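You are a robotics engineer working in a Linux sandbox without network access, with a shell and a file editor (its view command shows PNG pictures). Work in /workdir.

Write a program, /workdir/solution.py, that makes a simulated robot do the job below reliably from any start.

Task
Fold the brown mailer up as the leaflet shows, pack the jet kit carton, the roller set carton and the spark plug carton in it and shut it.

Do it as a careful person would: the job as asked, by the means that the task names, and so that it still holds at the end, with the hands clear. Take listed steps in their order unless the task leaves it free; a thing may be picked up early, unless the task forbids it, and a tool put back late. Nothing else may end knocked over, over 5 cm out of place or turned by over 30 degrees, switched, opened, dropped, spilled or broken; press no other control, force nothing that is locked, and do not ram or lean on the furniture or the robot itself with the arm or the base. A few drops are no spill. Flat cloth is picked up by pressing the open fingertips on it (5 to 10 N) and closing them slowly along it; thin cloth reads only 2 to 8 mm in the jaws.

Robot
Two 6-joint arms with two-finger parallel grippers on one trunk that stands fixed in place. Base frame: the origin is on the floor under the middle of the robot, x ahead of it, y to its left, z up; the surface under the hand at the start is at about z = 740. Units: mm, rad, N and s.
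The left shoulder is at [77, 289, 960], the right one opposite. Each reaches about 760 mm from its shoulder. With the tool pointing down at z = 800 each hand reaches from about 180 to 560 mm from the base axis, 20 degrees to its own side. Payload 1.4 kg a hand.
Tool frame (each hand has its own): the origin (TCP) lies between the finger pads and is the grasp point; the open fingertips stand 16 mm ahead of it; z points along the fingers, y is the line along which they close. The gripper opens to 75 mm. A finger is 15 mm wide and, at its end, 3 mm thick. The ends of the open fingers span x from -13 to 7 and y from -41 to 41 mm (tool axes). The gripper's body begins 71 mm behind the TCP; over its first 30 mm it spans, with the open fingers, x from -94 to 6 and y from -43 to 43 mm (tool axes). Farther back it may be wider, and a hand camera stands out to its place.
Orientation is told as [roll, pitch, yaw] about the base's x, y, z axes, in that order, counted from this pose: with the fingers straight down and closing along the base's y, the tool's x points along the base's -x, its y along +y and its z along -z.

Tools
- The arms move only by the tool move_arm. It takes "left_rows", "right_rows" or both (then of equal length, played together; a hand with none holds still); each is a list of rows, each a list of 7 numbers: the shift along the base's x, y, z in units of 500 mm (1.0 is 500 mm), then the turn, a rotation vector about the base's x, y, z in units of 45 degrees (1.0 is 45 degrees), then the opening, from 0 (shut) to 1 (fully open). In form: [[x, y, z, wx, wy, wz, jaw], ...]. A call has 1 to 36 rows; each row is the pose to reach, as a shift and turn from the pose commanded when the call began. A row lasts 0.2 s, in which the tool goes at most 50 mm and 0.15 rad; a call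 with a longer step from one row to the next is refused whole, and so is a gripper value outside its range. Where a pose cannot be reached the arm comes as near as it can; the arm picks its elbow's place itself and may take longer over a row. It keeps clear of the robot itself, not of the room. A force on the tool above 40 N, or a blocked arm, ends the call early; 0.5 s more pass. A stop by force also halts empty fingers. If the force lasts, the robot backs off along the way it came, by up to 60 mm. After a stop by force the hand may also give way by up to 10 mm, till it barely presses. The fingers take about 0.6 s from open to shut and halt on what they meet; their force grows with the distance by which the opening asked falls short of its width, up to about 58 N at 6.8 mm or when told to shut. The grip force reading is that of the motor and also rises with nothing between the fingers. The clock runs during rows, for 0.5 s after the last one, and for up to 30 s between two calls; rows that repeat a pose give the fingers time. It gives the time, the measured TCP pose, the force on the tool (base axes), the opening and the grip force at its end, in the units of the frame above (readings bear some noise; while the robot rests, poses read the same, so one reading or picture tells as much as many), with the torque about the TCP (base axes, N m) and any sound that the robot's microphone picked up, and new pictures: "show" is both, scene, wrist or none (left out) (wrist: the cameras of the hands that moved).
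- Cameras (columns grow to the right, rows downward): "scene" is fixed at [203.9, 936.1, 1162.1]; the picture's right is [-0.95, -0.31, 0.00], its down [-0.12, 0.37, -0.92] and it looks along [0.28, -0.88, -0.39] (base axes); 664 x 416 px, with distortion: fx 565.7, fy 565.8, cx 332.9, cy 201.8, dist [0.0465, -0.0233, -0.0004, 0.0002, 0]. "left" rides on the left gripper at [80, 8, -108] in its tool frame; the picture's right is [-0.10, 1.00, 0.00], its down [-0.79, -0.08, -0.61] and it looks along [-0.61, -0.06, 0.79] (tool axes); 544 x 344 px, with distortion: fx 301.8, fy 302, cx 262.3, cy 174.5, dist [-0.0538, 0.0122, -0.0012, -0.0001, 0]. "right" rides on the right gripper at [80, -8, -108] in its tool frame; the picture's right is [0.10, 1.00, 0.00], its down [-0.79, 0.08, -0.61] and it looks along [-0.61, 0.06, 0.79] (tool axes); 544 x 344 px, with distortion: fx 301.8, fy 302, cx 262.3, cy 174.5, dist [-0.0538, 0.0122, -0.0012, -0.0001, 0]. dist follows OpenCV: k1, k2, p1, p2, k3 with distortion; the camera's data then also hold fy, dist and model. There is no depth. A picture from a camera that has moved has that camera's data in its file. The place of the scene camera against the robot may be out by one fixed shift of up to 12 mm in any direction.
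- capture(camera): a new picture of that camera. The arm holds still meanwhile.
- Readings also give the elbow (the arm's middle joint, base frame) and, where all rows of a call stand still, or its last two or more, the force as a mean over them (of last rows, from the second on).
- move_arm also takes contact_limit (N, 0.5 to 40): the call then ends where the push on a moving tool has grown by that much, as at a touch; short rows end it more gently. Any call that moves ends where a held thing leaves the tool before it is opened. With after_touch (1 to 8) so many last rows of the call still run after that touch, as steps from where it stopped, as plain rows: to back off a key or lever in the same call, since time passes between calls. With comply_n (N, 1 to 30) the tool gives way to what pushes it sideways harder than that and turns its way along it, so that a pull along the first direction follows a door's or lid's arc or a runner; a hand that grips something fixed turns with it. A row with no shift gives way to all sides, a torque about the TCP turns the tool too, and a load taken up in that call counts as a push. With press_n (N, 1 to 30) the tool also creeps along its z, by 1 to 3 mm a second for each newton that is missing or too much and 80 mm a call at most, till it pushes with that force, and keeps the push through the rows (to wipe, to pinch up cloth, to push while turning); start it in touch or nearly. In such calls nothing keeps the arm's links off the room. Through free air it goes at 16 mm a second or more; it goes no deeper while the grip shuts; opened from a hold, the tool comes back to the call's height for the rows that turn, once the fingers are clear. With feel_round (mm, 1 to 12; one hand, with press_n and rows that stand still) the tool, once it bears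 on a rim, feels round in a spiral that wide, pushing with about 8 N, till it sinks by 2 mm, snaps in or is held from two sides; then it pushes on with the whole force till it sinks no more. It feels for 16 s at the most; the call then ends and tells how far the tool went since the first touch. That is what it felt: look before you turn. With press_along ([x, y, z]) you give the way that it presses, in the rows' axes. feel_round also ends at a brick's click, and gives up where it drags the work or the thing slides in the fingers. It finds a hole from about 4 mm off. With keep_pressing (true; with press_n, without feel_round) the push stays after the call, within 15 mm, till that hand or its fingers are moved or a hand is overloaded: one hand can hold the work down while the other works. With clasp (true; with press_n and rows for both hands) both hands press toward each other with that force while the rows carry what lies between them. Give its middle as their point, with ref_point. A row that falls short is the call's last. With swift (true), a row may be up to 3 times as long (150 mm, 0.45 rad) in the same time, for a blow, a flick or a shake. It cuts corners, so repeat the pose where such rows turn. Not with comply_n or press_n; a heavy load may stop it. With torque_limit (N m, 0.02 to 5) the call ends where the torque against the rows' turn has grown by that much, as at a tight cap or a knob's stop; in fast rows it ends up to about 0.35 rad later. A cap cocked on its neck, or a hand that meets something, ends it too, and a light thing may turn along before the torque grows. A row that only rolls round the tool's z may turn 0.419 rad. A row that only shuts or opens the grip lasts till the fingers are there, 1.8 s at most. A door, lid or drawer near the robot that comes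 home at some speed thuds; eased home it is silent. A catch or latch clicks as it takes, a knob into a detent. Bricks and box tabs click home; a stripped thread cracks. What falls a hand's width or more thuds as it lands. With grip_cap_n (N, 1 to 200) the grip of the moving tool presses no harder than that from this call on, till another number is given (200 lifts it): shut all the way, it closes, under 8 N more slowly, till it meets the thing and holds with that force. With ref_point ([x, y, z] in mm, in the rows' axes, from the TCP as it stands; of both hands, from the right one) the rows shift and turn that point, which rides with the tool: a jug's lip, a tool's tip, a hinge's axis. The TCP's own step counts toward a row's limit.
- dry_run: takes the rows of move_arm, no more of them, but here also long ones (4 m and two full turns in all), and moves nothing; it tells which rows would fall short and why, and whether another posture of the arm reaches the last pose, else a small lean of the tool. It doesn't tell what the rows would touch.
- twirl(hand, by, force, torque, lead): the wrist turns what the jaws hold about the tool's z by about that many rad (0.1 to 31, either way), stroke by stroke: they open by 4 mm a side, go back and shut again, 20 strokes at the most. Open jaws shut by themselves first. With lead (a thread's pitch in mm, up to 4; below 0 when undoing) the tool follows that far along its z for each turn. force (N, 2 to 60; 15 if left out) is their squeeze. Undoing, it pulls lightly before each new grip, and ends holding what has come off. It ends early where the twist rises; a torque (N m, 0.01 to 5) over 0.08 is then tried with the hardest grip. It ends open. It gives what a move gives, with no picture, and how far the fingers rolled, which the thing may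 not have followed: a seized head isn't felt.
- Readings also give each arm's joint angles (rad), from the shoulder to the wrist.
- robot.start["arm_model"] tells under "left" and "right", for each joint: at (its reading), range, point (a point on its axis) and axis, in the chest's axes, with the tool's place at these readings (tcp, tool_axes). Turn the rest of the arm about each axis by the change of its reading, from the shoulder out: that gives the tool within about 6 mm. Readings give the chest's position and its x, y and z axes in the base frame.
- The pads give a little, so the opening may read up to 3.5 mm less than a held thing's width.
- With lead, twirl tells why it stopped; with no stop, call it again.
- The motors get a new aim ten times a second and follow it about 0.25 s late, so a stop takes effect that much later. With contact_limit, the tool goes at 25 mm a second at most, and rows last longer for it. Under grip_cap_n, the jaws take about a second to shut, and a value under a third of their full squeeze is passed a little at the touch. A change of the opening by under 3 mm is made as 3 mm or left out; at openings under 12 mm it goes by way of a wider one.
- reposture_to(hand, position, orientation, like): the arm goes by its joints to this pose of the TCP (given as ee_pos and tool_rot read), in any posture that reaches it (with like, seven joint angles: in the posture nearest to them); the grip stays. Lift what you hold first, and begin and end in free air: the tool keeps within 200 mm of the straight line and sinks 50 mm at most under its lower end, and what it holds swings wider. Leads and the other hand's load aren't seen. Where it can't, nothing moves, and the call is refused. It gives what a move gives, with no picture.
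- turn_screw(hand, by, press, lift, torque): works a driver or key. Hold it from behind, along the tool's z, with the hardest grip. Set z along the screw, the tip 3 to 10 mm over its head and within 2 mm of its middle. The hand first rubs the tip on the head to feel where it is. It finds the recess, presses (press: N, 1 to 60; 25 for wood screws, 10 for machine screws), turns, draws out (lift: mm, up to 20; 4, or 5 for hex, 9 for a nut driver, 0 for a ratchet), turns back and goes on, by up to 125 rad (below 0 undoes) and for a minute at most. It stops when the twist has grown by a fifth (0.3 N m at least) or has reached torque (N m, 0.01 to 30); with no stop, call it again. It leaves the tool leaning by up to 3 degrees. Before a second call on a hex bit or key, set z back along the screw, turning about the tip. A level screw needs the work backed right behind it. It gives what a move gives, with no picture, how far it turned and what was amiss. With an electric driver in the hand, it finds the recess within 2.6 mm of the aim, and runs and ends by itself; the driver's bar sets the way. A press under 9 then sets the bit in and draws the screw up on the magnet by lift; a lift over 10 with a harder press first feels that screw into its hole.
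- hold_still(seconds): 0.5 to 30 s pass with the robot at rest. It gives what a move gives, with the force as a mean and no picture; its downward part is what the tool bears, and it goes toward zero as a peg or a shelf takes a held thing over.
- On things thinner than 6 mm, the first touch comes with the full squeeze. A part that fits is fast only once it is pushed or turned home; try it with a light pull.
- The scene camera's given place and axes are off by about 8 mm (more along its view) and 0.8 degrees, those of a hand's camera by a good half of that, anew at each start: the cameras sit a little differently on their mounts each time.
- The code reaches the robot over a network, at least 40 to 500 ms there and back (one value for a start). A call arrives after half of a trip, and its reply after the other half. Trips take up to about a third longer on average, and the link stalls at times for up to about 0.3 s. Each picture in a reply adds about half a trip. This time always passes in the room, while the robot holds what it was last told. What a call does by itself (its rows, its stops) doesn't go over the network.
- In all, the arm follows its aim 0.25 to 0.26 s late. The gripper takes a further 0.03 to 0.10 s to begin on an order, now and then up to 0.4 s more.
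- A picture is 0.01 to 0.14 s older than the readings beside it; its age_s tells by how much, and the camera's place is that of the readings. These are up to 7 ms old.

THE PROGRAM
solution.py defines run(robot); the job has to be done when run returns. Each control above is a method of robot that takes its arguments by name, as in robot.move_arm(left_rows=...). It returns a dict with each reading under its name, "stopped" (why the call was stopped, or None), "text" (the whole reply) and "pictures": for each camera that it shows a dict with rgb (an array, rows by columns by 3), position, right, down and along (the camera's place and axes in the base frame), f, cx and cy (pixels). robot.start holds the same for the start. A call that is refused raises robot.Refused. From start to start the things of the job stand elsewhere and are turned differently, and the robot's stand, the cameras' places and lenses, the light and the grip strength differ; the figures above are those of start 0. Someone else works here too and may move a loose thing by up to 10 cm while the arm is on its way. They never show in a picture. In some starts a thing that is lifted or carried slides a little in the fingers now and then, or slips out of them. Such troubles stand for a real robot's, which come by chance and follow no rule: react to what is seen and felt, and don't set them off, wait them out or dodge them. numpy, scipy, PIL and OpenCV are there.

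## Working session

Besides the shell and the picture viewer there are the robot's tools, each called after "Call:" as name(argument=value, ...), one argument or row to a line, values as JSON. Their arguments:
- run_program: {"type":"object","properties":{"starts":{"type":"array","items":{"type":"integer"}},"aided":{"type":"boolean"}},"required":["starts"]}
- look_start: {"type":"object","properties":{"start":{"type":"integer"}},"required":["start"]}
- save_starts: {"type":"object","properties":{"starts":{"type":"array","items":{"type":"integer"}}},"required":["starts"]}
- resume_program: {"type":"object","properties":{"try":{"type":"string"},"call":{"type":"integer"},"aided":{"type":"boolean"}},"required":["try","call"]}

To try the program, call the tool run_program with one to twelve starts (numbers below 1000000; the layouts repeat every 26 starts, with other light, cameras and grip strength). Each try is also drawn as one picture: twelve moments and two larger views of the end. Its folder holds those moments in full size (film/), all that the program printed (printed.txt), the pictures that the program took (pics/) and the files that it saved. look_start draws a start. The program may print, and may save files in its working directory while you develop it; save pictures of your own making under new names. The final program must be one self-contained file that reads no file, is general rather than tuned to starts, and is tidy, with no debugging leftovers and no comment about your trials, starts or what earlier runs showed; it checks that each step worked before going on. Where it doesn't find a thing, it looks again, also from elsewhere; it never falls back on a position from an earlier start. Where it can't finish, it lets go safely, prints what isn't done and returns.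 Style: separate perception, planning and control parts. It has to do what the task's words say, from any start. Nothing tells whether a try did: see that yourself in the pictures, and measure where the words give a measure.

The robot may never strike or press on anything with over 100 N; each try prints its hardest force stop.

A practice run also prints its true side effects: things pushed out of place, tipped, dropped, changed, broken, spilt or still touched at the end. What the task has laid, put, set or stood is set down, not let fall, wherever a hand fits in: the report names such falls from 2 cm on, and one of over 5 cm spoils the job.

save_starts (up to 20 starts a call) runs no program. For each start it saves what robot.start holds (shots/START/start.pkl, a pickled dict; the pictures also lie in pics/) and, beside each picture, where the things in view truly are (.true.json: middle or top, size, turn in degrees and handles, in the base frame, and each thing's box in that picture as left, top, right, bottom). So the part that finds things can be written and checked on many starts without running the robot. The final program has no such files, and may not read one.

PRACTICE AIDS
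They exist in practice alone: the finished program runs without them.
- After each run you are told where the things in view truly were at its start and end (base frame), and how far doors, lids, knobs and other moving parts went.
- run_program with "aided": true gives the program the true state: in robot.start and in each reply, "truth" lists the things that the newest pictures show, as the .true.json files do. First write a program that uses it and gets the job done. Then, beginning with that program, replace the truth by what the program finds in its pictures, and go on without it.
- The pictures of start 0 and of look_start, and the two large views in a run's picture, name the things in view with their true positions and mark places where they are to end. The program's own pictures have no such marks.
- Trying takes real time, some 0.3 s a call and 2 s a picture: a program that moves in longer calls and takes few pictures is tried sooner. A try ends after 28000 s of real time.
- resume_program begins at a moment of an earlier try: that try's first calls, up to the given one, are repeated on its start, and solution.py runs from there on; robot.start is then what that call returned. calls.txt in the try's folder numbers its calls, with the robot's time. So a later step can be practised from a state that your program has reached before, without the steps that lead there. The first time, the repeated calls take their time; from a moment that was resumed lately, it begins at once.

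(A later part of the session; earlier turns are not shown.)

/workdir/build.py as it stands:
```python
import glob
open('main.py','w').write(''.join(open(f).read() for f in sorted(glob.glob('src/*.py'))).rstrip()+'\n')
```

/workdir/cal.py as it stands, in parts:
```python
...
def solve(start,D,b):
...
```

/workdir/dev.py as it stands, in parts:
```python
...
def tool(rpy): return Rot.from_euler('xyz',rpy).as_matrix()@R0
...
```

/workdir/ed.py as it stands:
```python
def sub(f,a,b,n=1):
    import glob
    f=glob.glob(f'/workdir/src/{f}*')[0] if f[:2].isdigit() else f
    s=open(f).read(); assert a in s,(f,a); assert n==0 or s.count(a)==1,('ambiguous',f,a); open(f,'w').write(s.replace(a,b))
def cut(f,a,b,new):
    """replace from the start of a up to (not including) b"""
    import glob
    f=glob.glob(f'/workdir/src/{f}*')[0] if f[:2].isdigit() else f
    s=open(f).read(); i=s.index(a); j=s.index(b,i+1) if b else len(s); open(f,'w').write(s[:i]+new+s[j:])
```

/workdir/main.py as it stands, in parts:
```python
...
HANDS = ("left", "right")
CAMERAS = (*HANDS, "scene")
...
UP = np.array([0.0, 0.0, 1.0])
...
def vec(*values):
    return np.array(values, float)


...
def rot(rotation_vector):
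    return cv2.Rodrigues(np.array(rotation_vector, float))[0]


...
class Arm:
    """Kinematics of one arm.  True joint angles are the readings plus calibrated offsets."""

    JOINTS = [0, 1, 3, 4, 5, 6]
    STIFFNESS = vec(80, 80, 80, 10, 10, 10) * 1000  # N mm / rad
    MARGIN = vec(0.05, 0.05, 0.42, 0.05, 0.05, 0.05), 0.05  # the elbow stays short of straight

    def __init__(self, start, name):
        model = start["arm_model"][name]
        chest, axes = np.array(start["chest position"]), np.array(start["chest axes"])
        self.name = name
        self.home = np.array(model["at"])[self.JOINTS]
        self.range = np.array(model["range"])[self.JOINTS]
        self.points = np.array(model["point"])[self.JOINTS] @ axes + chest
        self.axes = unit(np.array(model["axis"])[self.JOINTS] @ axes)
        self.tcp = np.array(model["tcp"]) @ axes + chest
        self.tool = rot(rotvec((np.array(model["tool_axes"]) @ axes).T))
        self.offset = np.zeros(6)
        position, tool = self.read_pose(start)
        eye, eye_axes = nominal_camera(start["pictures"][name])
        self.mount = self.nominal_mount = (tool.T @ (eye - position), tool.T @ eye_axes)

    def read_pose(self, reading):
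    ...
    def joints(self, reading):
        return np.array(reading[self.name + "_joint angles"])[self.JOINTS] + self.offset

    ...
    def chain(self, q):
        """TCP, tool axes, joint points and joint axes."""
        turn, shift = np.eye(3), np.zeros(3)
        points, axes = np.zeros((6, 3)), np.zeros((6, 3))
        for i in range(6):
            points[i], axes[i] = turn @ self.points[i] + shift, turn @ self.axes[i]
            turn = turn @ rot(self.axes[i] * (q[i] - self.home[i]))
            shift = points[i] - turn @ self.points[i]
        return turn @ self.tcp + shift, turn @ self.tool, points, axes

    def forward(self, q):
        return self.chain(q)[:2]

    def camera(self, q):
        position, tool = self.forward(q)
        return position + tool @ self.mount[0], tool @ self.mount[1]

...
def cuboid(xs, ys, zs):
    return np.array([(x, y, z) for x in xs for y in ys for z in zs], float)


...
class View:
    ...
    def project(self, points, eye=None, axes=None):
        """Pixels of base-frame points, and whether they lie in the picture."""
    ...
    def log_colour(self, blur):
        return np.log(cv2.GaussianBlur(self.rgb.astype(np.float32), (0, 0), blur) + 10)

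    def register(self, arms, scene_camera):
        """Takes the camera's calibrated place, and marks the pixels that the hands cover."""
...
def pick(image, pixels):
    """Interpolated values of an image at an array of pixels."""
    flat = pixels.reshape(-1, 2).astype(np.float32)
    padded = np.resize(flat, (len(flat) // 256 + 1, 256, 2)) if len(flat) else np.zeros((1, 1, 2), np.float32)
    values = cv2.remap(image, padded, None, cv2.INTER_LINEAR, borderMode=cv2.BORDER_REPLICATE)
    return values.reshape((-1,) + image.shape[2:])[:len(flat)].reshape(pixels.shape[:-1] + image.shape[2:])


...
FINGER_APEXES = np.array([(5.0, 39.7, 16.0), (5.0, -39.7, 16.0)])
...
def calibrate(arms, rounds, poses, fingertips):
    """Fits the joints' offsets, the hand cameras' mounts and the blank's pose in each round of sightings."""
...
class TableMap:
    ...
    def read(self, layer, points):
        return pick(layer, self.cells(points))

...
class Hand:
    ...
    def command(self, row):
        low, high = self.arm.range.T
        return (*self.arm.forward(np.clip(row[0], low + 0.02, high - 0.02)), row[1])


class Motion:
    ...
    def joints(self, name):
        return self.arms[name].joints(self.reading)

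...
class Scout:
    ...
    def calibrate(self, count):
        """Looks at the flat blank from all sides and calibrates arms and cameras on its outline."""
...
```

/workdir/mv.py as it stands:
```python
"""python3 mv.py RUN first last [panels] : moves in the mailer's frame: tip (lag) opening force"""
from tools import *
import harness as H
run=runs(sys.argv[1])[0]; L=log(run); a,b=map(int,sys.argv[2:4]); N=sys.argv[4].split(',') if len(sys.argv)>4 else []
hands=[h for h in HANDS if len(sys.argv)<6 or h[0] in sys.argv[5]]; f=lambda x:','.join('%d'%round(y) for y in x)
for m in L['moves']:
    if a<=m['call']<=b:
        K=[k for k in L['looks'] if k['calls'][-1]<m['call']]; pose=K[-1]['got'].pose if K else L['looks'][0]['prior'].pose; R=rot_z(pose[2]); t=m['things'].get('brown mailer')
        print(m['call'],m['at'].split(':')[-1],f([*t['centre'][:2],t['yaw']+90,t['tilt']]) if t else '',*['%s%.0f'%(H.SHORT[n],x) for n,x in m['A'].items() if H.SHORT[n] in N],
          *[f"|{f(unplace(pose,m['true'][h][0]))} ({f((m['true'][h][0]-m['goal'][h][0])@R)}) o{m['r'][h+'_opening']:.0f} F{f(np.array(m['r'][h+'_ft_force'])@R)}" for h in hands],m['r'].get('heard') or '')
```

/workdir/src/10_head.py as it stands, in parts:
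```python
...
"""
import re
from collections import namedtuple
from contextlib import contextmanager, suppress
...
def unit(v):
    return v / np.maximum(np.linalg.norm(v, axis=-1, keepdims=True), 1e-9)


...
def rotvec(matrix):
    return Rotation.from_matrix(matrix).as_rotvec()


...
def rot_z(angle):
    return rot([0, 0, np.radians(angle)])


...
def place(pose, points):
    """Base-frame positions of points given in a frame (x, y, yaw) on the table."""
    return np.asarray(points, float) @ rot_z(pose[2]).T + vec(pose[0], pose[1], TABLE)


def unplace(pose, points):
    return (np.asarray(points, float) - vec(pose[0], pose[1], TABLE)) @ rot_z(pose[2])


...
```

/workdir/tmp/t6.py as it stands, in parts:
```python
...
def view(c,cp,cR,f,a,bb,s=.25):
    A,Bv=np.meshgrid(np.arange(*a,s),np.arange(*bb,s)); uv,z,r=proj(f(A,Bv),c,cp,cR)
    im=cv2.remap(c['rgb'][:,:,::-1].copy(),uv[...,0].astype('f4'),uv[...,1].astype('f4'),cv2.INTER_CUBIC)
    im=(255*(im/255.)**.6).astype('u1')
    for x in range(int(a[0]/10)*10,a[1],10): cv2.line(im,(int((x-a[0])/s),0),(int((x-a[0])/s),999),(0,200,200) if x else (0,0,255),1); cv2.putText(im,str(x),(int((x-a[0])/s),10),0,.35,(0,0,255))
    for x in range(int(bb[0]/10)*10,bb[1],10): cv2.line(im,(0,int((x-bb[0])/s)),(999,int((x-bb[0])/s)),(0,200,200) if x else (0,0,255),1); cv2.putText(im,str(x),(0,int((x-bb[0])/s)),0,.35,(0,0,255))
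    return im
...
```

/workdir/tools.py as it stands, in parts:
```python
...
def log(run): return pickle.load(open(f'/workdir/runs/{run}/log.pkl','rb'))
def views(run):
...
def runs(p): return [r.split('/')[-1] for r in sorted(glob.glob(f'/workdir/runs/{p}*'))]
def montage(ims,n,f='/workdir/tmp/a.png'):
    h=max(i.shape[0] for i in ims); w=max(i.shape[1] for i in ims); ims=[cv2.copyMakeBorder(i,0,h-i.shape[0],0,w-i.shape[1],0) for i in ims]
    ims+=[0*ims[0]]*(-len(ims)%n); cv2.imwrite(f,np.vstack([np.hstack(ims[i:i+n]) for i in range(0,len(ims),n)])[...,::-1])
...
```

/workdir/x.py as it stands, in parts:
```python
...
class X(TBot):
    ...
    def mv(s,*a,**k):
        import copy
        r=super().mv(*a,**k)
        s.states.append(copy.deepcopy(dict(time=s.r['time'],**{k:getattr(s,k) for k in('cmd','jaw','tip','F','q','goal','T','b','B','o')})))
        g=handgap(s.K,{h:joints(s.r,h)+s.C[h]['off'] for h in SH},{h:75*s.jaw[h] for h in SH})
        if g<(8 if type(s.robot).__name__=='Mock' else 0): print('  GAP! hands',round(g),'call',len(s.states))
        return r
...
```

View /workdir/tmp/a.png

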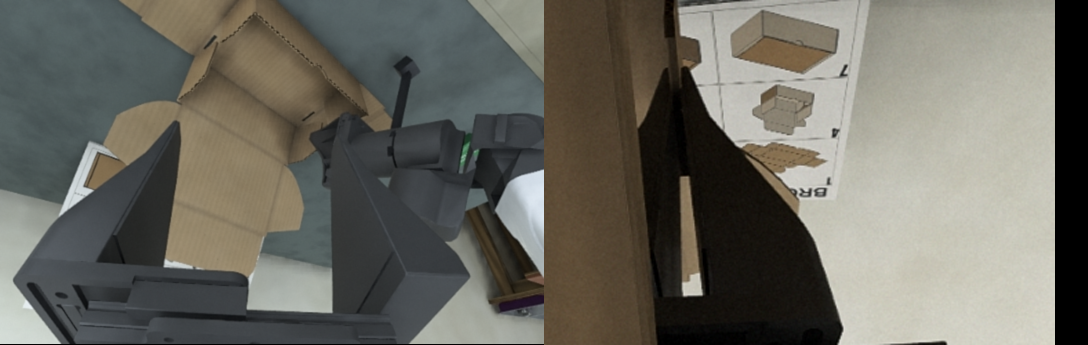

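```bash
cd /workdir; python3 mv.py 058_start79 438 503 l,t,lw,rw | awk 'NR<7||NR%3==0' | cut -c1-135 | head -24; echo; python3 mv.py 058_start79 518 547 l,t,lw,rw r | awk 'NR%2==0'| cut -c1-110;  grep -h packed runs/058*/detail.txt | cut -d']' -f1 | cut -c8- | tr '\n' ' '
```

```text
438 1817 404,8,1,0 lw97 l-5 rw98 t66 |-30,142,132 (0,1,2) o0 F1,0,0 |52,-134,259 (0,1,2) o64 F-7,-2,-4 
439 1818 404,8,1,0 lw97 l-5 rw98 t66 |-11,103,102 (-1,2,2) o0 F-3,1,0 |53,-134,259 (1,1,2) o64 F-3,-1,-1 
440 1818 404,8,1,0 lw97 l-5 rw98 t66 |-12,106,71 (-2,5,-4) o0 F1,0,16 |53,-134,259 (1,1,2) o64 F-2,-1,-2 
441 1819 404,8,1,0 lw97 l-5 rw98 t66 |-13,107,71 (-3,6,-4) o0 F0,0,16 |73,-23,250 (1,2,3) o64 F-5,-3,-2 
442 1820 404,8,1,0 lw97 l-1 rw98 t83 |-13,107,71 (-3,6,-4) o0 F1,0,16 |54,-25,207 (-2,0,-3) o64 F5,2,4 
443 1820 404,8,1,0 lw97 l2 rw98 t90 |-13,107,71 (-3,6,-4) o0 F1,1,15 |44,-26,198 (2,-1,-3) o64 F7,2,3 
446 1820 404,8,1,0 lw97 l14 rw98 t106 |-12,107,71 (-2,6,-4) o0 F0,1,15 |15,-24,167 (3,1,-1) o70 F2,0,3 
449 1820 404,8,1,0 lw97 l9 rw98 t97 |-13,107,70 (-3,6,-5) o0 F1,0,15 |11,-24,155 (5,1,-1) o71 F6,2,3 
454 1820 379,6,-3,0 lw97 l3 rw98 t67 |-51,137,31 (-41,36,-44) o0 F1,0,0 |0,-22,143 (1,3,0) o70 F3,3,-1 
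457 1820 376,6,-3,0 lw97 l10 rw98 t78 |-51,137,31 (-41,36,-44) o0 F1,-1,-1 |-8,-25,130 (4,0,5) o63 F1,0,3 
460 1820 376,6,-3,0 lw97 l15 rw98 t78 |-51,137,31 (-41,36,-44) o0 F1,0,0 |-15,-25,126 (2,0,8) o63 F1,2,7 
463 1820 374,5,-2,0 lw97 l21 rw98 t77 |-51,137,31 (-41,36,-44) o0 F1,0,-1 |-22,-25,120 (1,0,9) o62 F-1,0,12 
466 1820 375,5,-2,0 lw97 l27 rw98 t77 |-51,137,31 (-41,36,-44) o0 F0,0,0 |-26,-26,115 (0,-1,11) o62 F-4,-1,13 
469 1820 376,5,-2,3 lw97 l35 rw98 t77 |-51,137,31 (-41,36,-44) o0 F1,0,0 |-21,-26,112 (7,-1,13) o62 F-4,-1,12 
472 1820 377,6,-2,5 lw97 l40 rw98 t77 |-51,137,31 (-41,36,-44) o0 F1,1,0 |-21,-25,108 (9,0,14) o62 F-5,-1,14 
475 1820 376,5,-2,6 lw97 l44 rw98 t77 |-51,137,31 (-41,36,-44) o0 F0,0,-1 |-21,-25,105 (10,0,17) o62 F-3,1,13 
478 1821 383,8,-1,0 lw97 l20 rw98 t84 |-51,137,31 (-41,36,-44) o0 F0,0,0 |-12,-21,118 (30,4,26) o66 F1,0,9 
481 1821 383,8,-1,0 lw97 l20 rw98 t84 |-51,137,31 (-41,36,-44) o0 F1,0,0 |-18,-21,114 (25,4,27) o66 F2,-1,16 
484 1821 383,8,-1,0 lw97 l20 rw98 t84 |-51,137,31 (-41,36,-44) o0 F-1,0,0 |-17,-21,115 (27,4,31) o66 F1,-3,18 
487 1821 383,8,-1,0 lw97 l22 rw98 t84 |-51,137,31 (-41,36,-44) o0 F1,0,0 |-18,-22,113 (27,3,33) o66 F-2,-5,20 
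490 1821 383,8,-1,1 lw97 l24 rw98 t84 |-51,137,31 (-41,36,-44) o0 F1,0,1 |-15,-21,112 (30,4,37) o66 F-3,-4,20 
493 1821 384,9,-1,4 lw97 l28 rw98 t84 |-51,137,31 (-41,36,-44) o0 F0,0,0 |-13,-21,109 (33,4,38) o66 F-1,-5,20 
496 1822 386,10,-1,16 l43 rw98 t84 |-51,137,31 (-41,36,-44) o0 F0,1,0 |2,-21,106 (47,4,38) o66 F1,-4,16 
502 1825 323,-21,1,0 lw97 l14 rw98 t56 |-9,110,193 (1,-1,-2) o0 F-1,-1,-1 |-68,-66,175 (-3,-1,-3) o63 F0,1,-1 

519 1820 323,-21,1,0 lw97 l23 rw98 t73 |-3,-29,184 (-12,-4,-4) o64 F1,0,2 
521 1820 323,-21,1,0 lw97 l24 rw98 t88 |13,-25,176 (7,0,4) o68 F-2,-1,3 
523 1820 323,-21,1,0 lw97 l31 rw98 t100 |7,-25,156 (1,0,0) o71 F-1,1,3 
525 1820 323,-21,1,0 lw97 l44 rw98 t107 |-7,-25,133 (0,0,-1) o67 F1,1,3 
527 1820 324,-21,1,0 lw97 l50 rw98 t113 |-16,-25,120 (2,0,1) o59 F0,1,2 
529 1820 324,-21,1,0 lw97 l57 rw98 t114 |-25,-25,106 (2,0,3) o53 F-1,0,4 
531 1820 324,-21,1,0 lw97 l63 rw98 t114 |-28,-25,97 (3,0,4) o54 F-2,-2,4 
533 1821 324,-21,1,0 lw97 l67 rw98 t104 |-36,-23,97 (7,2,5) o64 F-1,-1,3 
535 1821 324,-21,1,0 lw97 l80 rw98 t98 |-48,-29,84 (-5,-4,-4) o64 F-1,-2,2 
537 1821 324,-21,1,0 lw97 l81 rw98 t98 |-48,-28,84 (-4,-3,-3) o64 F2,1,2 
539 1821 324,-21,1,0 lw97 l82 rw98 t97 |-45,-23,82 (0,2,3) o64 F-2,-2,1 
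541 1821 324,-21,1,0 lw97 l90 rw98 t90 |-46,-23,71 (0,2,1) o64 F-3,-3,3 
544 1824 324,-21,1,0 lw97 l91 t88 |-66,-66,177 (0,-1,-1) o64 F1,1,-1 
546 1825 324,-21,1,0 lw97 l91 rw98 t88 |-66,-65,177 (-1,0,-1) o64 F-1,1,0 
[ 6.9 45.5  1.  [  7.3 -45.    1.  [8.  5.4 1.  [ 5.1 48.9  1.  [  5.6 -44.    1.  [12.2  4.6  1.  [ 6.4 49.4  1.  [ 16.  -46.8   1.  [15.2  2.4  1.  [13.  49.5  1.  [ 12.4 -46.3   1.  [12.5  2.   1.  
```

```bash
cd /workdir; python3 - <<'EOF'
from tools import *
for run in runs('058'):
    L=log(run); o=[]; last=None
    for m in L['moves']:
        if m['at'].startswith('shut'):
            pose=[k for k in L['looks'] if k['calls'][-1]<m['call']][-1]['got'].pose; p=unplace(pose,m['true']['left'][0])
            if p[2]<110 and (last is None or np.abs(p-last).max()>2.5): o.append('%d:%s F%.0f'%(m['call'],','.join('%.0f'%x for x in p),m['r']['left_ft_force'][2])); last=p
    if o: print(run[9:],*o[:12],sep='|')
EOF
python3 mv.py 058_start91 799 806 lw,l l; python3 det.py 058_start100 0 1;  python3 - <<'EOF'
from tools import *
V=views('058_start94'); print(len(V)); montage([cv2.resize(v.d['pic']['rgb'],(272,172),interpolation=cv2.INTER_AREA) for v in V[3:18]],5)
EOF
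```

```text
100|439:-12,101,99 F-0|440:-10,103,75 F15|458:-7,104,75 F18|504:-47,131,40 F-1|505:-11,103,73 F-0|520:-9,101,100 F0|521:-10,103,75 F18|536:-7,101,75 F19|555:-5,99,78 F6
79|439:-11,103,102 F-0|440:-12,106,71 F16|452:-51,137,31 F0|501:-10,103,73 F-2|516:-11,102,101 F2|517:-12,104,74 F14|545:-10,101,77 F-0
82|430:-13,100,101 F1|431:-11,102,75 F18|493:-47,126,33 F1|494:-13,102,73 F-0|509:-13,101,99 F1|510:-10,105,75 F17|526:-50,136,38 F-0|545:-16,107,68 F-0
91|896:-11,101,101 F1|897:-11,104,71 F13|910:-9,106,69 F14|922:-45,125,25 F1|956:-48,124,27 F-0|957:-13,102,71 F-3|972:-11,102,101 F0|973:-12,102,74 F14|994:-9,101,73 F18|1005:-6,101,77 F3
799 1781 425,14,-11,0 lw-0 |-13,199,139 (-3,-1,-1) o20 F-5,-4,1 
800 1782 426,13,-12,0 lw8 l-7 |118,144,116 (11,9,-8) o20 F-12,0,-2 
801 1784 423,15,-10,0 lw67 l-5 |52,123,119 (-11,-4,-5) o42 F4,3,0 
802 1784 424,15,-10,0 lw93 l-11 |53,91,120 (-6,-3,-4) o63 F1,2,-1 
803 1784 430,9,-14,0 lw99 l-11 |67,79,119 (2,12,-5) o63 F-3,5,0 
804 1785 431,6,-16,0 lw102 l-11 |72,74,119 (4,19,-5) o63 F-1,5,-1 
806 1788 431,6,-15,0 lw62 l-8 |61,57,118 (1,2,-6) o75 F1,1,0 
== 058_start100
#0@0 cal [332.1 -10.8 18.3] [341.1 -10.9 19. ] miss 0.52 [18] {2, 2} 
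#1@53 grip jet kit left 30 45.1 75(361 81 14.6) 85(370 98 13.1) cal [370.5 98.5 13.1] [377.8 98.8 13.8] miss 0.64 [18, 19] {2, 2} 
20
```

View /workdir/tmp/a.png

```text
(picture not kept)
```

```bash
cd /workdir; cat src/30_view.py
```

```text
# ======================================================================================================
# Perception
# ======================================================================================================

def nominal_camera(picture):
    axes = np.array([picture["right"], picture["down"], picture["along"]]).T
    return np.array(picture["position"], float), rot(rotvec(axes))


class View:
    """A picture and the place of its camera."""

    def __init__(self, camera, reading):
        picture = reading["pictures"][camera]
        self.camera, self.reading, self.rgb = camera, {**reading, "pictures": None}, picture["rgb"]
        self.eye, self.axes = nominal_camera(picture)
        self.size = np.array(self.rgb.shape[1::-1])
        self.focal = vec(picture["f"], picture.get("fy", picture["f"]))
        self.centre = vec(picture["cx"], picture["cy"])
        self.distortion = np.array(picture.get("dist", np.zeros(5)), float)
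        self.hidden = np.zeros(self.rgb.shape[:2], np.uint8)

    def project(self, points, eye=None, axes=None):
        """Pixels of base-frame points, and whether they lie in the picture."""
        if eye is None:
            eye, axes = self.eye, self.axes
        local = (points - eye) @ axes
        depth = np.maximum(local[..., 2], 5.0)
        x, y = local[..., 0] / depth, local[..., 1] / depth
        k1, k2, p1, p2, _ = self.distortion
        r = np.minimum(x * x + y * y, 2.5)
        scale = 1 + k1 * r + k2 * r * r + 2 * np.clip(p1 * y + p2 * x, -0.01, 0.01)
        pixels = np.stack([x * scale + p2 * r, y * scale + p1 * r], -1) * self.focal + self.centre
        return pixels, (depth > 20) & (pixels > 3).all(-1) & (pixels < self.size - 4).all(-1)

    def on_plane(self, pixels, z):
        """Where the rays through pixels meet the level z."""
        matrix = np.array([[self.focal[0], 0, self.centre[0]], [0, self.focal[1], self.centre[1]], [0, 0, 1]])
        flat = cv2.undistortPoints(np.array(pixels, float).reshape(-1, 1, 2), matrix, self.distortion)[:, 0]
        rays = at_height(flat, 1) @ self.axes.T
        return self.eye + rays * ((z - self.eye[2]) / np.minimum(rays[:, 2:], -1e-3))

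    def log_colour(self, blur):
        return np.log(cv2.GaussianBlur(self.rgb.astype(np.float32), (0, 0), blur) + 10)

    def register(self, arms, scene_camera):
        """Takes the camera's calibrated place, and marks the pixels that the hands cover."""
        arm = arms.get(self.camera)
        self.eye, self.axes = arm.camera(arm.joints(self.reading)) if arm else scene_camera
        self.hidden[:] = 0
        for arm in arms.values():
            position, tool = arm.forward(arm.joints(self.reading))
            for piece in hand_shape(self.reading[arm.name + "_opening"]):
                piece = piece @ tool.T + position
                if (unit(piece - self.eye) @ self.axes[:, 2]).min() > 0.15:
                    hull = cv2.convexHull(self.project(piece)[0].astype(np.int32))
                    cv2.fillConvexPoly(self.hidden, hull, 1)
                    cv2.polylines(self.hidden, [hull], True, 1, 11)
        return self


def pick(image, pixels):
    """Interpolated values of an image at an array of pixels."""
    flat = pixels.reshape(-1, 2).astype(np.float32)
    padded = np.resize(flat, (len(flat) // 256 + 1, 256, 2)) if len(flat) else np.zeros((1, 1, 2), np.float32)
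    values = cv2.remap(image, padded, None, cv2.INTER_LINEAR, borderMode=cv2.BORDER_REPLICATE)
    return values.reshape((-1,) + image.shape[2:])[:len(flat)].reshape(pixels.shape[:-1] + image.shape[2:])


def table_grid(centre, reach, cell, z=TABLE):
    steps = np.arange(-reach, reach, cell)
    x, y = np.meshgrid(centre[0] + steps, centre[1] + steps, indexing="ij")
    return np.dstack([x, y, np.full_like(x, z)])


def search_blank(views, centre, reach, yaws, cell):
    """The pose at which the blank's outline best covers the brown pixels, and the area that agrees."""
    half = int(350 / cell)
    grid = table_grid(centre, reach + (half + 1.0) * cell, cell, TABLE + CARD)
    votes = np.zeros(grid.shape[:2], np.float32)
    for view in views:
        colour = view.log_colour(1.2)
        brown = (colour[..., 0] - colour[..., 2] > 0.24) & (colour[..., 0] - colour[..., 1] > 0.06)
        vote = np.where(brown, 1, -1) * (brown | (colour.max(2) > 4.4)) * (view.hidden == 0)
        pixels, seen = view.project(grid)
        votes += pick(vote.astype(np.float32), pixels) * seen
    best = (None, -np.inf)
    for yaw in yaws:
        inside = np.zeros((2 * half + 1,) * 2, np.uint8)
        corners = OUTLINE @ rot_z(yaw)[:2, :2].T
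        cv2.fillPoly(inside, [np.round(corners[:, ::-1] / cell + half).astype(np.int32)], 1)
        template = 2 * inside.astype(np.float32) - cv2.dilate(inside, np.ones((9, 9)))
        _, score, _, (column, row) = cv2.minMaxLoc(cv2.matchTemplate(votes, template, cv2.TM_CCORR))
        if score * cell ** 2 > best[1]:
            best = (vec(*grid[row + half, column + half, :2], yaw), score * cell ** 2)
    return best


def image_normals(view, points, tangents, outward, eye=None, axes=None):
    """Pixels of edge points, whether they are in the picture, and the edges' outward normals there."""
    pixels, seen = view.project(np.stack([points, points + tangents, points + outward]), eye, axes)
    along = pixels[1] - pixels[0]
    normals = unit(along[:, ::-1] * [1, -1])
    normals *= np.where(((pixels[2] - pixels[0]) * normals).sum(1) < 0, -1, 1)[:, None]
    return pixels[0], seen[0] & (pick(view.hidden, pixels[0]) == 0), normals


def strongest(profiles, offsets):
    """Per row, the interpolated offset and the height of the highest peak (zero if it lies at an end)."""
    rows = np.arange(len(profiles))
    k = np.clip(profiles.argmax(1), 1, profiles.shape[1] - 2)
    before, peak, after = (profiles[rows, k + d] for d in (-1, 0, 1))
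    shift = np.clip(0.5 * (before - after) / np.minimum(before - 2 * peak + after, -1e-6), -1, 1)
    return offsets[k] + shift * (offsets[1] - offsets[0]), peak * (peak >= np.maximum(before, after))


Sighting = namedtuple("Sighting", "view eye axes weight count")


def sight_blank(view, pose, reaches):
    """Fits the camera's place in the flat blank's frame to the blank's outline; None if it does not fit."""
    flat, normals = border_samples(OUTLINE, 4.0)
    points, outward = at_height(flat, CARD), at_height(normals, 0)
    warmth = cv2.GaussianBlur(view.rgb[..., 0].astype(np.float32) - view.rgb[..., 2], (0, 0), 0.7)
    eye, axes = first_eye, first_axes = unplace(pose, view.eye), rot_z(-pose[2]) @ view.axes
    prior = np.diag(1 / vec(30, 30, 30, 0.15, 0.15, 0.15) ** 2)
    nudges = np.diag([1e-2] * 3 + [1e-4] * 3)
    for reach in reaches:
        pixels, seen, across = image_normals(view, points, np.cross(outward, UP), outward, eye, axes)
        offsets = np.arange(-reach - 1.5, reach + 1.51, 0.5)
        profiles = pick(warmth, pixels[:, None] + offsets[:, None] * across[:, None])
        shift, contrast = strongest(profiles[:, :-4] - profiles[:, 4:], offsets[2:-2])
        use = seen & (contrast > 10)
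        if use.sum() < 60:
            return None
        edges = pixels + shift[:, None] * across

        def misses(change):
            moved = view.project(points[use], eye + change[:3], rot(change[3:]) @ axes)[0]
            return ((moved - edges[use]) * across[use]).sum(1)

        scale = max(0.35, reach / 5)
        for _ in range(4):
            miss = misses(np.zeros(6))
            jacobian = np.array([(misses(nudge) - miss) / nudge.sum() for nudge in nudges]).T
            weights = 1 / (2 * scale * (1 + (miss / scale) ** 2)) ** 2
            information = jacobian.T @ (weights[:, None] * jacobian)
            pull = prior @ np.r_[eye - first_eye, rotvec(axes @ first_axes.T)]
            change = -np.linalg.solve(information + prior, jacobian.T @ (weights * miss) + pull)
            eye, axes = eye + change[:3], rot(change[3:]) @ axes
    count = (np.abs(miss) < 1).sum()
    if count < max(60, 0.55 * seen.sum()):
        return None
    spread = 4 * np.linalg.inv(information + prior) + np.diag([0.7 ** 2] * 3 + [0.003 ** 2] * 3)
    return Sighting(view, eye, axes, np.linalg.cholesky(np.linalg.inv(spread)).T, count)


FINGER_APEXES = np.array([(5.0, 39.7, 16.0), (5.0, -39.7, 16.0)])


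def sight_fingertips(arm, views):
    """Pairs of an open finger's apex (tool frame) and the ray to it (camera axes), seen against the card."""
    warmth = np.sort([view.rgb[..., 0].astype(np.int16) - view.rgb[..., 2] for view in views], 0)
    warmth = warmth[-3:].mean(0).astype(np.float32)
    found = []
    for apex in FINGER_APEXES:
        patch = table_grid(apex, 12, 0.1, apex[2])
        image = pick(warmth, views[0].project(patch, *arm.mount)[0])
        finger = image < np.percentile(image, 80) / 2
        rows = np.nonzero(finger.sum(1) > 8)[0]
        if len(rows) and 50 < rows[-1] < 190 and len(rows) > rows[-1] - 5 and finger[rows[-20]].sum() < 70:
            seen = vec(patch[rows[-1], 0, 0], patch[rows[-20], finger[rows[-20]], 1].mean(), apex[2])
            found.append((apex, unit(seen - arm.mount[0]) @ arm.mount[1]))
    return found


def calibrate(arms, rounds, poses, fingertips):
    """Fits the joints' offsets, the hand cameras' mounts and the blank's pose in each round of sightings."""
    spread = np.tile([4.0] * 3 + [0.5] * 3 + [1.2] * 3 + [3.0] * 3, 2)

    def misses(x):
        rows = [x[:24] / spread]
        for arm, part in zip(arms.values(), np.split(x[:24], 2)):
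            arm.mount = (arm.nominal_mount[0] + part[:3], rot(np.radians(part[3:6])) @ arm.nominal_mount[1])
            arm.offset = np.radians(part[6:])
            rows += [np.cross(arm.mount[1] @ ray, apex - arm.mount[0]) / 0.5
                     for apex, ray in fingertips.get(arm.name, [])]
        for sightings, pose in zip(rounds, x[24:].reshape(-1, 3)):
            for sighting in sightings:
                arm = arms[sighting.view.camera]
                eye, axes = arm.camera(arm.joints(sighting.view.reading))
                miss = sighting.weight @ np.r_[unplace(pose, eye) - sighting.eye,
                                               rotvec(rot_z(-pose[2]) @ axes @ sighting.axes.T)]
                rows.append(miss / (1 + miss @ miss / 12) ** 0.25)
        return np.concatenate(rows)

    x = least_squares(misses, np.r_[np.zeros(24), np.ravel(poses)], ftol=1e-4).x
    return list(x[24:].reshape(-1, 3)), np.median(np.abs(misses(x)))
```

```bash
cd /workdir; cat > t1.py <<'EOF'
from tools import *
for run in runs('058')+runs('057'):
    V=views(run)[:22]; L=log(run); o=[]
    for cam in CAMERAS:
        c=[];f=[]
        for v in V:
            if v.camera!=cam: continue
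            v.register(L['arms'],L['scene']); b=v.d['truth']['brown mailer']; pose=vec(*b['centre'][:2],b['yaw']+90); col=v.log_colour(1.2)
            px,s=v.project(place(pose,cuboid(range(-60,200,20),range(-60,61,20),[3]))); s&=pick(v.hidden,px)==0; c+=list(pick(col,px[s]))
            f+=list(col[cv2.erode(v.hidden,np.ones((21,21)))>0][::50]) if cam!='scene' else list(col[::9,::9].reshape(-1,3))
        g=lambda c:'%.2f/%.2f'%tuple(np.median(np.array(c)[:,:1]-np.array(c)[:,2:0:-1],0)) if len(c) else '-'
        o.append(g(c)+' '+g(f))
    print(run[9:],' | '.join(o))
for run in ('058_start91','058_start79'):
    job=pickle.loads(pickle.load(open(f'runs/{run}/states.pkl','rb'))[1]['job']); s=job.scout
    for n,a in s.arms.items():
        print(run[9:],n,np.degrees(a.offset),a.mount[0]-a.nominal_mount[0],np.degrees(rotvec(a.mount[1]@a.nominal_mount[1].T)),[round(np.linalg.norm(unplace(p,a.camera(a.joints(x.view.reading))[0])-x.eye)) for R,p in zip(s.rounds,s.round_poses) for x in R if x.view.camera==n])
EOF
python3 t1.py
```

```text
100 0.42/0.16 0.04/0.02 | 0.41/0.16 0.02/0.02 | 0.43/0.16 0.00/0.01
79 0.48/0.19 0.10/0.04 | 0.32/0.09 -0.09/-0.06 | 0.37/0.13 -0.00/-0.02
82 0.38/0.12 0.01/-0.02 | 0.40/0.14 0.01/-0.00 | 0.40/0.14 0.03/-0.01
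87 0.38/0.11 -0.02/-0.04 | 0.41/0.14 -0.02/-0.02 | 0.43/0.15 0.07/0.00
91 0.40/0.14 0.03/-0.00 | 0.32/0.10 -0.09/-0.05 | 0.33/0.10 -0.02/-0.04
94 0.33/0.12 -0.05/-0.03 | 0.23/0.09 -0.18/-0.06 | 0.32/0.11 -0.03/-0.03
54 0.46/0.19 0.07/0.04 | 0.39/0.15 -0.02/-0.00 | 0.39/0.16 0.01/0.01
60 0.39/0.12 0.02/-0.02 | 0.44/0.16 0.04/0.01 | 0.40/0.14 0.05/-0.01
64 0.47/0.17 0.09/0.03 | 0.47/0.19 0.07/0.04 | 0.47/0.18 0.12/0.04
71 0.41/0.17 0.04/0.03 | 0.36/0.14 -0.04/-0.00 | 0.32/0.12 -0.00/-0.02
78 0.43/0.15 0.06/0.02 | 0.46/0.17 0.07/0.03 | 0.46/0.17 0.09/0.03
85 0.45/0.17 0.08/0.03 | 0.41/0.15 0.01/0.01 | 0.39/0.15 0.04/0.01
91 left [-4.1  0.6  1.4  6.5 -1.   0.8] [-10.8  -3.    8. ] [0.  0.1 0.1] [1, 2, 6, 3, 1, 2, 4, 4, 4, 2, 8, 2, 4]
91 right [ 2.9 -0.   0.7 -1.  -0.3  2.7] [-2.1  2.1 -3.4] [-0.2 -0.5 -0.1] [1, 2, 2, 2, 3, 2, 1, 4, 3, 2, 2, 3, 2, 1, 2, 3, 3, 1]
79 left [ 0.6  0.1  0.4 -0.6  1.2  3.6] [-1.7 -0.6 -0.3] [ 0.  -0.4 -0.1] [1, 2, 3, 3, 2, 2, 4, 2, 2, 3, 3, 4, 3, 2, 3, 1, 3]
79 right [-0.5 -0.1  0.7  0.3 -0.4 -4.4] [ 0.9 -0.8 -6. ] [ 0.  -0.1 -0.7] [1, 5, 3, 2, 1, 1, 3, 3, 2, 2, 3, 3, 2, 2, 1, 1, 3]
```

```bash
cd /workdir; cat > t2.py <<'EOF'
from tools import *
run=sys.argv[1]; name=sys.argv[2]
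job=pickle.loads(pickle.load(open(f'runs/{run}/states.pkl','rb'))[1]['job']); s=job.scout; a=s.arms[name]
for k,(R,p) in enumerate(zip(s.rounds,s.round_poses)):
    for x in R:
        if x.view.camera==name:
            q=a.joints(x.view.reading); e,ax=a.camera(q); m=np.r_[unplace(p,e)-x.eye,rotvec(rot_z(-p[2])@ax@x.axes.T)]
            print(k,np.degrees(q).round().astype(int),x.count,m[:3].round().astype(int),np.degrees(m[3:]),'%.1f'%np.linalg.norm(x.weight@m))
print([np.cross(a.mount[1]@ray,apex-a.mount[0]) for apex,ray in s.fingertips[name]])
V=[v for v in views(run) if v.camera==name]; ims=[]
for v in V[3:9:2]:
    im=cv2.resize(v.rgb,None,fx=4,fy=4,interpolation=cv2.INTER_CUBIC)
    for ap in FINGER_APEXES:
        c=(v.project(ap,*a.mount)[0]*4+1.5).astype(int); n=(v.project(ap,*a.nominal_mount)[0]*4+1.5).astype(int); cv2.circle(im,tuple(c),3,(255,0,0),-1); cv2.circle(im,tuple(n),3,(0,0,255),-1); ims.append(im[c[1]-80:c[1]+80,c[0]-80:c[0]+80].copy())
montage(ims,6)
EOF
python3 t2.py 058_start91 left
```

```text
0 [ -9 -30 135  68  71 -49] 307 [0 1 1] [-0.4  0.  -0.2] 2.4
0 [ 32   4 134  30  93 -79] 81 [-1 -2  1] [ 0.3  0.  -0.1] 1.6
0 [ 16  25  85  73  76 -77] 147 [ 4  4 -3] [-0.3  0.2  0.3] 5.4
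0 [ 47  38  93  59 113 -20] 127 [ 0 -3 -1] [0.5 0.1 0.1] 1.2
0 [ 33  -1 132  49 109  74] 133 [-1  0  0] [ 0.4  0.2 -0.1] 2.3
0 [-4  3 98 87 89  1] 284 [ 0  2 -1] [-0.4  0.5  0. ] 3.0
1 [ 57  45  61  85 119  63] 199 [ 2 -3  2] [-0.  -0.1 -0.1] 3.9
1 [ 39  -7 137  19  90  68] 253 [ 1 -2  3] [0.  0.  0.2] 2.5
1 [  4   2 146  12  46  40] 238 [-2 -1  3] [-0.3  0.5  0. ] 4.3
1 [ 57  42  72  78 102 -29] 81 [-1 -2  1] [ 0.  -0.  -0.2] 2.0
1 [ 14  34  81  83  69 -68] 211 [ 7  4 -2] [-0.3  0.2  0.4] 8.3
1 [ 43  -6 135  28  97 -49] 220 [-1 -1  1] [ 0.  -0.4  0.2] 2.7
1 [ 0  3 96 82 90 -1] 212 [ 3  2 -1] [-0.1  0.4 -0. ] 2.5
[array([-0.4, -0.2, -0.2]), array([ 0.2, -0.3, -0. ])]
```

View /workdir/tmp/a.png

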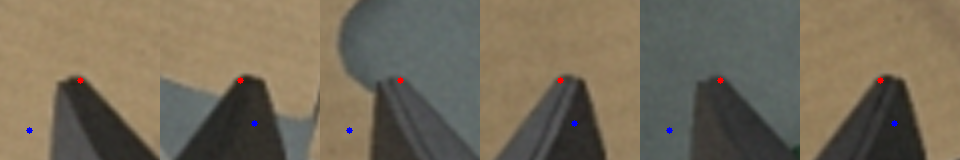

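```bash
cd /workdir; cat > t3.py <<'EOF'
from tools import *
def grav(a,q):
    p,R,P,A=a.chain(q); out=[]
    ms=[(1,1.4,(P[1]+P[2])/2),(2,1.0,(P[2]+P[3])/2),(3,.45,P[4]),(4,.4,P[5]),(5,.6,p+R@vec(-35,0,-100))]
    return np.array([sum(np.cross(c-P[j],-UP*9.81*m)@A[j] for k,m,c in ms if k>=j)/1000 for j in range(6)])
D=[]
for run in runs('058')+runs('057')+runs('056'):
    try: s=pickle.loads(pickle.load(open(f'runs/{run}/states.pkl','rb'))[1]['job']).scout
    except Exception: continue
    rows=[]
    for k,(R,p) in enumerate(zip(s.rounds,s.round_poses)):
        for x in R:
            a=s.arms[x.view.camera]; q=a.joints(x.view.reading); e,ax=a.camera(q); _,T,P,A=a.chain(q); Z=rot_z(-p[2]); ZZ=np.kron(np.eye(2),Z)
            m=np.r_[unplace(p,e)-x.eye,rotvec(Z@ax@x.axes.T)]; Jq=ZZ@np.vstack([np.cross(A,e-P).T,A.T]); sh=lambda V:ZZ@np.vstack([np.array(V).T,0*np.array(V).T])
            F=dict(off=Jq*.05,mount=ZZ@np.kron(np.diag([6,.01]),T),grav=Jq*grav(a,q)*.005,scale=Jq*(q-a.home)*.02,sin=np.c_[Jq*np.sin(q),Jq*np.cos(q)]*.02,base=sh(np.eye(3))*4,links=sh([unit(P[j+1]-P[j]) for j in(1,2,3)])*3,
                   tilt=ZZ@np.vstack([np.cross(np.eye(3)[:2],e-P[0]).T,np.eye(3)[:,:2]])*.01)
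            Jp=np.zeros((6,6)); Jp[:2,3*k:3*k+2]=np.eye(2)*30; Jp[:,3*k+2]=np.r_[np.cross(UP,x.eye),UP]*.1
            rows.append((HANDS.index(a.name),x.weight,m,F,Jp))
    D.append((run,rows))
for extra in [(),('grav',),('scale',),('sin',),('base',),('links',),('tilt',),('base','tilt','links')]:
    E=[];X=[]
    for run,rows in D:
        J=[]
        for h,W,m,F,Jp in rows:
            f=np.hstack([F[k] for k in('off','mount')+extra]); J.append(W@np.hstack([f*(h==0),f*(h==1),Jp]))
        J=np.array(J); y=np.array([W@m for _,W,m,_,_ in rows]); H=np.einsum('nij,nik->njk',J,J); g=np.einsum('nij,ni->nj',J,y); I=np.eye(J.shape[2])
        E.append(np.sqrt(np.mean([np.sum((y[i]-J[i]@np.linalg.solve(H.sum(0)-H[i]+I,g.sum(0)-g[i]))**2) for i in range(len(y))]))); X+=list(np.linalg.solve(H.sum(0)+I,g.sum(0))[:-6].reshape(2,-1)[:,12:])
    print(extra,'%.2f'%np.mean(E),np.array(E)[:8],np.mean(X,0)[:6] if len(extra)==1 else '')
EOF
python3 t3.py
```

```text
() 3.49 [3.2 3.3 3.5 3.8 3.8 3.4 3.1 2.9] 
('grav',) 3.33 [3.  3.2 3.3 3.7 3.7 3.  3.  2.7] [ 0.  -0.1 -0.3 -1.6 -0.2  0. ]
('scale',) 3.39 [3.2 3.3 3.1 3.8 3.7 3.2 3.1 2.8] [0.2 0.  0.2 0.4 0.1 0. ]
('sin',) 3.50 [3.3 3.6 3.1 4.  3.9 3.2 3.3 2.8] [ 0.2 -0.   0.1 -0.1  0.5  0. ]
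('base',) 3.31 [2.8 3.3 3.5 3.8 3.2 3.3 3.  2.7] [ 0. -0. -0.]
('links',) 3.44 [3.3 3.4 3.3 3.7 3.7 3.5 3.2 2.9] [ 0.1 -0.2  0.9]
('tilt',) 2.55 [2.4 2.1 2.8 3.3 2.4 2.2 2.3 2.4] [0.1 1.2]
('base', 'tilt', 'links') 2.18 [1.9 1.9 2.2 3.  1.7 2.  1.9 1.9] 
```

```bash
cd /workdir; python3 - <<'EOF'
s=open('t3.py').read()
s=s.replace("*.01)\n            Jp","*.015,axes=ZZ@np.hstack([np.vstack([np.cross(B,e-P[j]).T,B.T]) for j in range(1,5) for B in [np.array([unit(np.cross(A[j],P[j+1]-P[j])),unit(P[j+1]-P[j])])]])*.004)\n            Jp")
s=s.replace("[(),('grav',),('scale',),('sin',),('base',),('links',),('tilt',),('base','tilt','links')]","[('base','tilt')+x for x in[(),('grav',),('scale',),('sin',),('links',),('axes',),('grav','scale'),('grav','links')]]")
s=s.replace("np.mean(X,0)[:6] if len(extra)==1 else ''","*([np.mean(X,0)[-6:],np.std(X,0)[-6:]] if len(extra)<4 else [])").replace("np.array(E)[:8]","np.array(E)[:5]")
open('t3.py','w').write(s)
EOF
python3 t3.py
```

```text
('base', 'tilt') 2.45 [1.9 2.1 2.7 3.1 2.1] [-0.  -0.   0.3  0.1  0.8] [0.1 0.5 0.4 0.4 0.4]
('base', 'tilt', 'grav') 2.24 [1.8 1.8 2.7 3.1 2. ] [ 0.  -0.1 -0.2 -1.  -1.  -0.1] [0.  0.1 0.2 0.4 0.3 0.1]
('base', 'tilt', 'scale') 2.11 [1.8 1.9 2.3 3.1 1.7] [0.2 0.  0.3 0.5 0.3 0. ] [0.1 0.2 0.2 0.2 0.1 0. ]
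('base', 'tilt', 'sin') 2.16 [1.8 2.  2.4 3.2 1.7] [-0.1  0.1 -0.3 -0.5 -0.3  0. ] [0.4 0.5 0.3 0.3 0.1 0.1]
('base', 'tilt', 'links') 2.19 [1.9 1.9 2.2 3.  1.7] [1.1 0.1 0.7 0.3 0.7 0.7] [0.4 0.4 0.4 0.5 0.2 0.3]
('base', 'tilt', 'axes') 2.44 [2.  2.1 2.8 3.3 2.2] [-0.1  0.1 -0.1 -0.2 -0.  -0. ] [0.5 0.5 0.2 0.6 0.5 0.1]
('base', 'tilt', 'grav', 'scale') 2.03 [1.7 1.8 2.2 3.1 1.6]
('base', 'tilt', 'grav', 'links') 1.99 [1.7 1.7 2.1 3.  1.6]
```

```bash
cd /workdir; cp -r src tmp/src058; python3 - <<'EOF'
from ed import *
sub('20','''"""Kinematics of one arm.  True joint angles are the readings plus calibrated offsets."""''','''"""Calibrated kinematics of one arm.  True joint angles are the readings plus offsets."""''')
sub('20','''    MARGIN = vec''','''    TOLERANCES = np.repeat([5, 0.5, 1.5, 3, 4, 0.9, 0.006, 0.004], [3, 3, 3, 3, 3, 2, 1, 1])  # see adjust
    MARGIN = vec''')
sub('20','''        self.offset = np.zeros(6)
''','''        self.offset, self.sag = np.zeros(6), 0.0
''')
sub('20','''        self.mount = self.nominal_mount = (tool.T @ (eye - position), tool.T @ eye_axes)
''','''        self.mount = (tool.T @ (eye - position), tool.T @ eye_axes)
        self.nominal = copy.copy(self)

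    def adjust(self, errors):
        """Sets how the camera's mount, the joints, the shoulder's mount and the links differ from the nominal."""
        camera_shift, camera_turn, offset, shift, lean, (stretch, sag) = np.split(errors, [3, 6, 12, 15, 17])
        nominal, lean = self.nominal, rot(np.radians([*lean, 0]))
        self.mount = (nominal.mount[0] + camera_shift, rot(np.radians(camera_turn)) @ nominal.mount[1])
        self.offset, self.sag = np.radians(offset), np.radians(sag)
        self.points = nominal.points[0] + shift + (1 + stretch) * (nominal.points - nominal.points[0]) @ lean.T
        self.axes, self.tool = nominal.axes @ lean.T, lean @ nominal.tool
        self.tcp = self.points[5] + lean @ (nominal.tcp - nominal.points[5])
''')
sub('20','''        return turn @ self.tcp + shift, turn @ self.tool, points, axes''','''        hand = turn @ self.tcp + shift - points[4]
        droop = rot(self.sag * vec(-hand[1], hand[0], 0))
        return points[4] + droop @ hand, droop @ turn @ self.tool, points, axes''')
sub('10','import re\n','import copy\nimport re\n')
sub('60','*self.arm.forward(np.clip','*self.arm.nominal.forward(np.clip')
cut('30','''    """Fits the joints' offsets''','''            rows += [np.cross(arm.mount[1]''','''    """Fits both arms' errors and the blank's pose in each round of sightings."""
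    count = 2 * len(Arm.TOLERANCES)

    def misses(x):
        rows = [x[:count]]
        for arm, part in zip(arms.values(), np.split(x[:count], 2)):
            arm.adjust(part * Arm.TOLERANCES)
''')
sub('30','x[24:]','x[count:]',0); sub('30','np.zeros(24)','np.zeros(count)')
sub('30','''        self.camera, self.reading, self.rgb = camera, {**reading, "pictures": None}, picture["rgb"]
''','''        self.camera, self.reading = camera, {**reading, "pictures": None}
        self.rgb = balanced(picture["rgb"], np.s_[-40::4, 130:450:4] if camera in HANDS else np.s_[::8, ::8])
''')
sub('30','''class View:''','''def balanced(rgb, grey_part):
    """A picture without its colour cast, as judged from a part that is mostly grey."""
    colours = np.log(rgb[grey_part].reshape(-1, 3) + 3.0)
    cast = np.median(colours - colours.mean(1, keepdims=True), 0)
    return np.clip(rgb * np.exp(-np.clip(cast, -0.15, 0.15)), 0, 255).round().astype(np.uint8)


class View:''')
EOF
python3 build.py; sed -i "s/for run in ('058_start91','058_start79'):/for run in ():/" t1.py; cat >> tools.py <<'EOF'
Arm.sag=0.0
def recal(run):
    """scout of an old run with the present arm model"""
    s=pickle.loads(pickle.load(open(f'/workdir/runs/{run}/states.pkl','rb'))[1]['job']).scout; old=copy.deepcopy(s.arms); s.old=(old,s.round_poses[-1])
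    for a in s.arms.values():
        if not hasattr(a,'nominal'): a.mount=a.nominal_mount; a.offset=np.zeros(6); a.nominal=copy.copy(a)
    s.round_poses,s.miss=calibrate(s.arms,s.rounds,s.round_poses,s.fingertips); return s
EOF
python3 t1.py | cut -d' ' -f1,2,5,8 | tr '\n' ';'; cat > t4.py <<'EOF'
from tools import *
import time
for run,calls in (('058_start91',(256,268,738,800,803,897)),('058_start79',(250,262,440)),('058_start100',(440,)),('058_start82',(431,))):
    t=time.time(); s=recal(run); L=log(run); print(run,'%.2f'%s.miss,s.round_poses[-1],s.anchor[0],round(time.time()-t))
    for n,a in s.arms.items(): print('  ',np.degrees(a.offset),a.mount[0]-a.nominal.mount[0],a.points[0]-a.nominal.points[0],np.degrees(rotvec(a.tool@a.nominal.tool.T)),'%.4f'%np.degrees(a.sag))
    for m in L['moves']:
        if m['call'] in calls:
            f=lambda a,p:unplace(p,(lambda x:x[0]+16*x[1][:,2])(a.forward(a.joints(m['r']))))
            print('  ',m['call'],f(s.arms['left'],s.round_poses[-1])-f(s.old[0]['left'],s.old[1]),end='')
    print()
EOF
python3 t4.py
```

```text
100 0.38/0.14 0.40/0.15 0.42/0.18;79 0.38/0.14 0.42/0.16 0.36/0.16;82 0.37/0.14 0.40/0.15 0.36/0.15;87 0.40/0.15 0.42/0.16 0.36/0.15;91 0.36/0.14 0.41/0.15 0.35/0.15;94 0.39/0.15 0.41/0.16 0.35/0.15;54 0.39/0.15 0.40/0.16 0.38/0.17;60 0.38/0.14 0.41/0.15 0.36/0.15;64 0.37/0.14 0.40/0.15 0.36/0.15;71 0.37/0.14 0.40/0.15 0.32/0.14;78 0.36/0.14 0.40/0.15 0.37/0.16;85 0.36/0.14 0.39/0.15 0.35/0.16;058_start91 0.40 [385.2  18.3  -3.9] [403.5   3.2  -6.4] 2
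   [-3.2 -0.1  0.6  7.8 -1.4  1. ] [-10.7  -2.6   7.3] [ 3.8  1.  -5.4] [ 0.6 -0.1 -0. ] 0.0020
   [ 2.4  0.7  0.4 -0.9 -0.8  2.8] [-2.5  2.2 -3.2] [-3.8 -1.   0.9] [-0.2 -0.9  0. ] 0.0028
   256 [-0.5  0.3  2.5]   268 [ 3.  -1.4 -3.1]   738 [ 1.5  0.1 -0.2]   800 [-0.9 -0.5  3.5]   803 [0.4 0.1 1.8]   897 [1.1 0.3 0.9]
058_start79 0.33 [378.3   1.4   3.7] [381.5   3.8   4. ] 1
   [ 0.5  0.7  0.5 -0.4  0.8  3.5] [-1.5 -0.7 -1.3] [-0.6 -0.9 -1.7] [ 0.1 -1.1 -0. ] 0.0030
   [-0.3  0.6  0.6  0.4 -0.8 -4.4] [ 1.2 -0.9 -6.4] [ 0.6  0.9 -0.4] [-0.2 -1.   0. ] 0.0026
   250 [ 1.3 -0.7  1.1]   262 [ 0.7  0.1 -0.9]   440 [ 0.6 -0.3  0.3]
058_start100 0.39 [369.   97.6  13.3] [377.8  98.8  13.8] 2
   [ 1.   0.5  0.1  1.2  1.2 -3.7] [ 3.4 -1.  -5.8] [-1.  -2.9 -2.6] [ 0. -1.  0.] 0.0025
   [-0.5  0.3  0.6  2.5  0.4  2.9] [ 1.9  1.7 -0.5] [ 1.   2.9 -1.8] [-0.2 -0.7  0. ] 0.0030
   440 [ 0.5 -0.6 -0.4]
058_start82 0.42 [384.7  59.5   0.7] [383.1  71.1   3.1] 2
   [ 2.  -0.1  0.1 -3.8  0.1 -0.7] [-4.   2.2  5.8] [-3.6 -0.9  2. ] [ 0. -0.  0.] 0.0027
   [-3.4  0.9 -0.2  3.4 -3.4 -0.7] [-0.1 -1.4  3.4] [ 3.6  0.9 -2.3] [-0.6 -0.9 -0. ] 0.0022
   431 [-0.7  0.   0.7]
```

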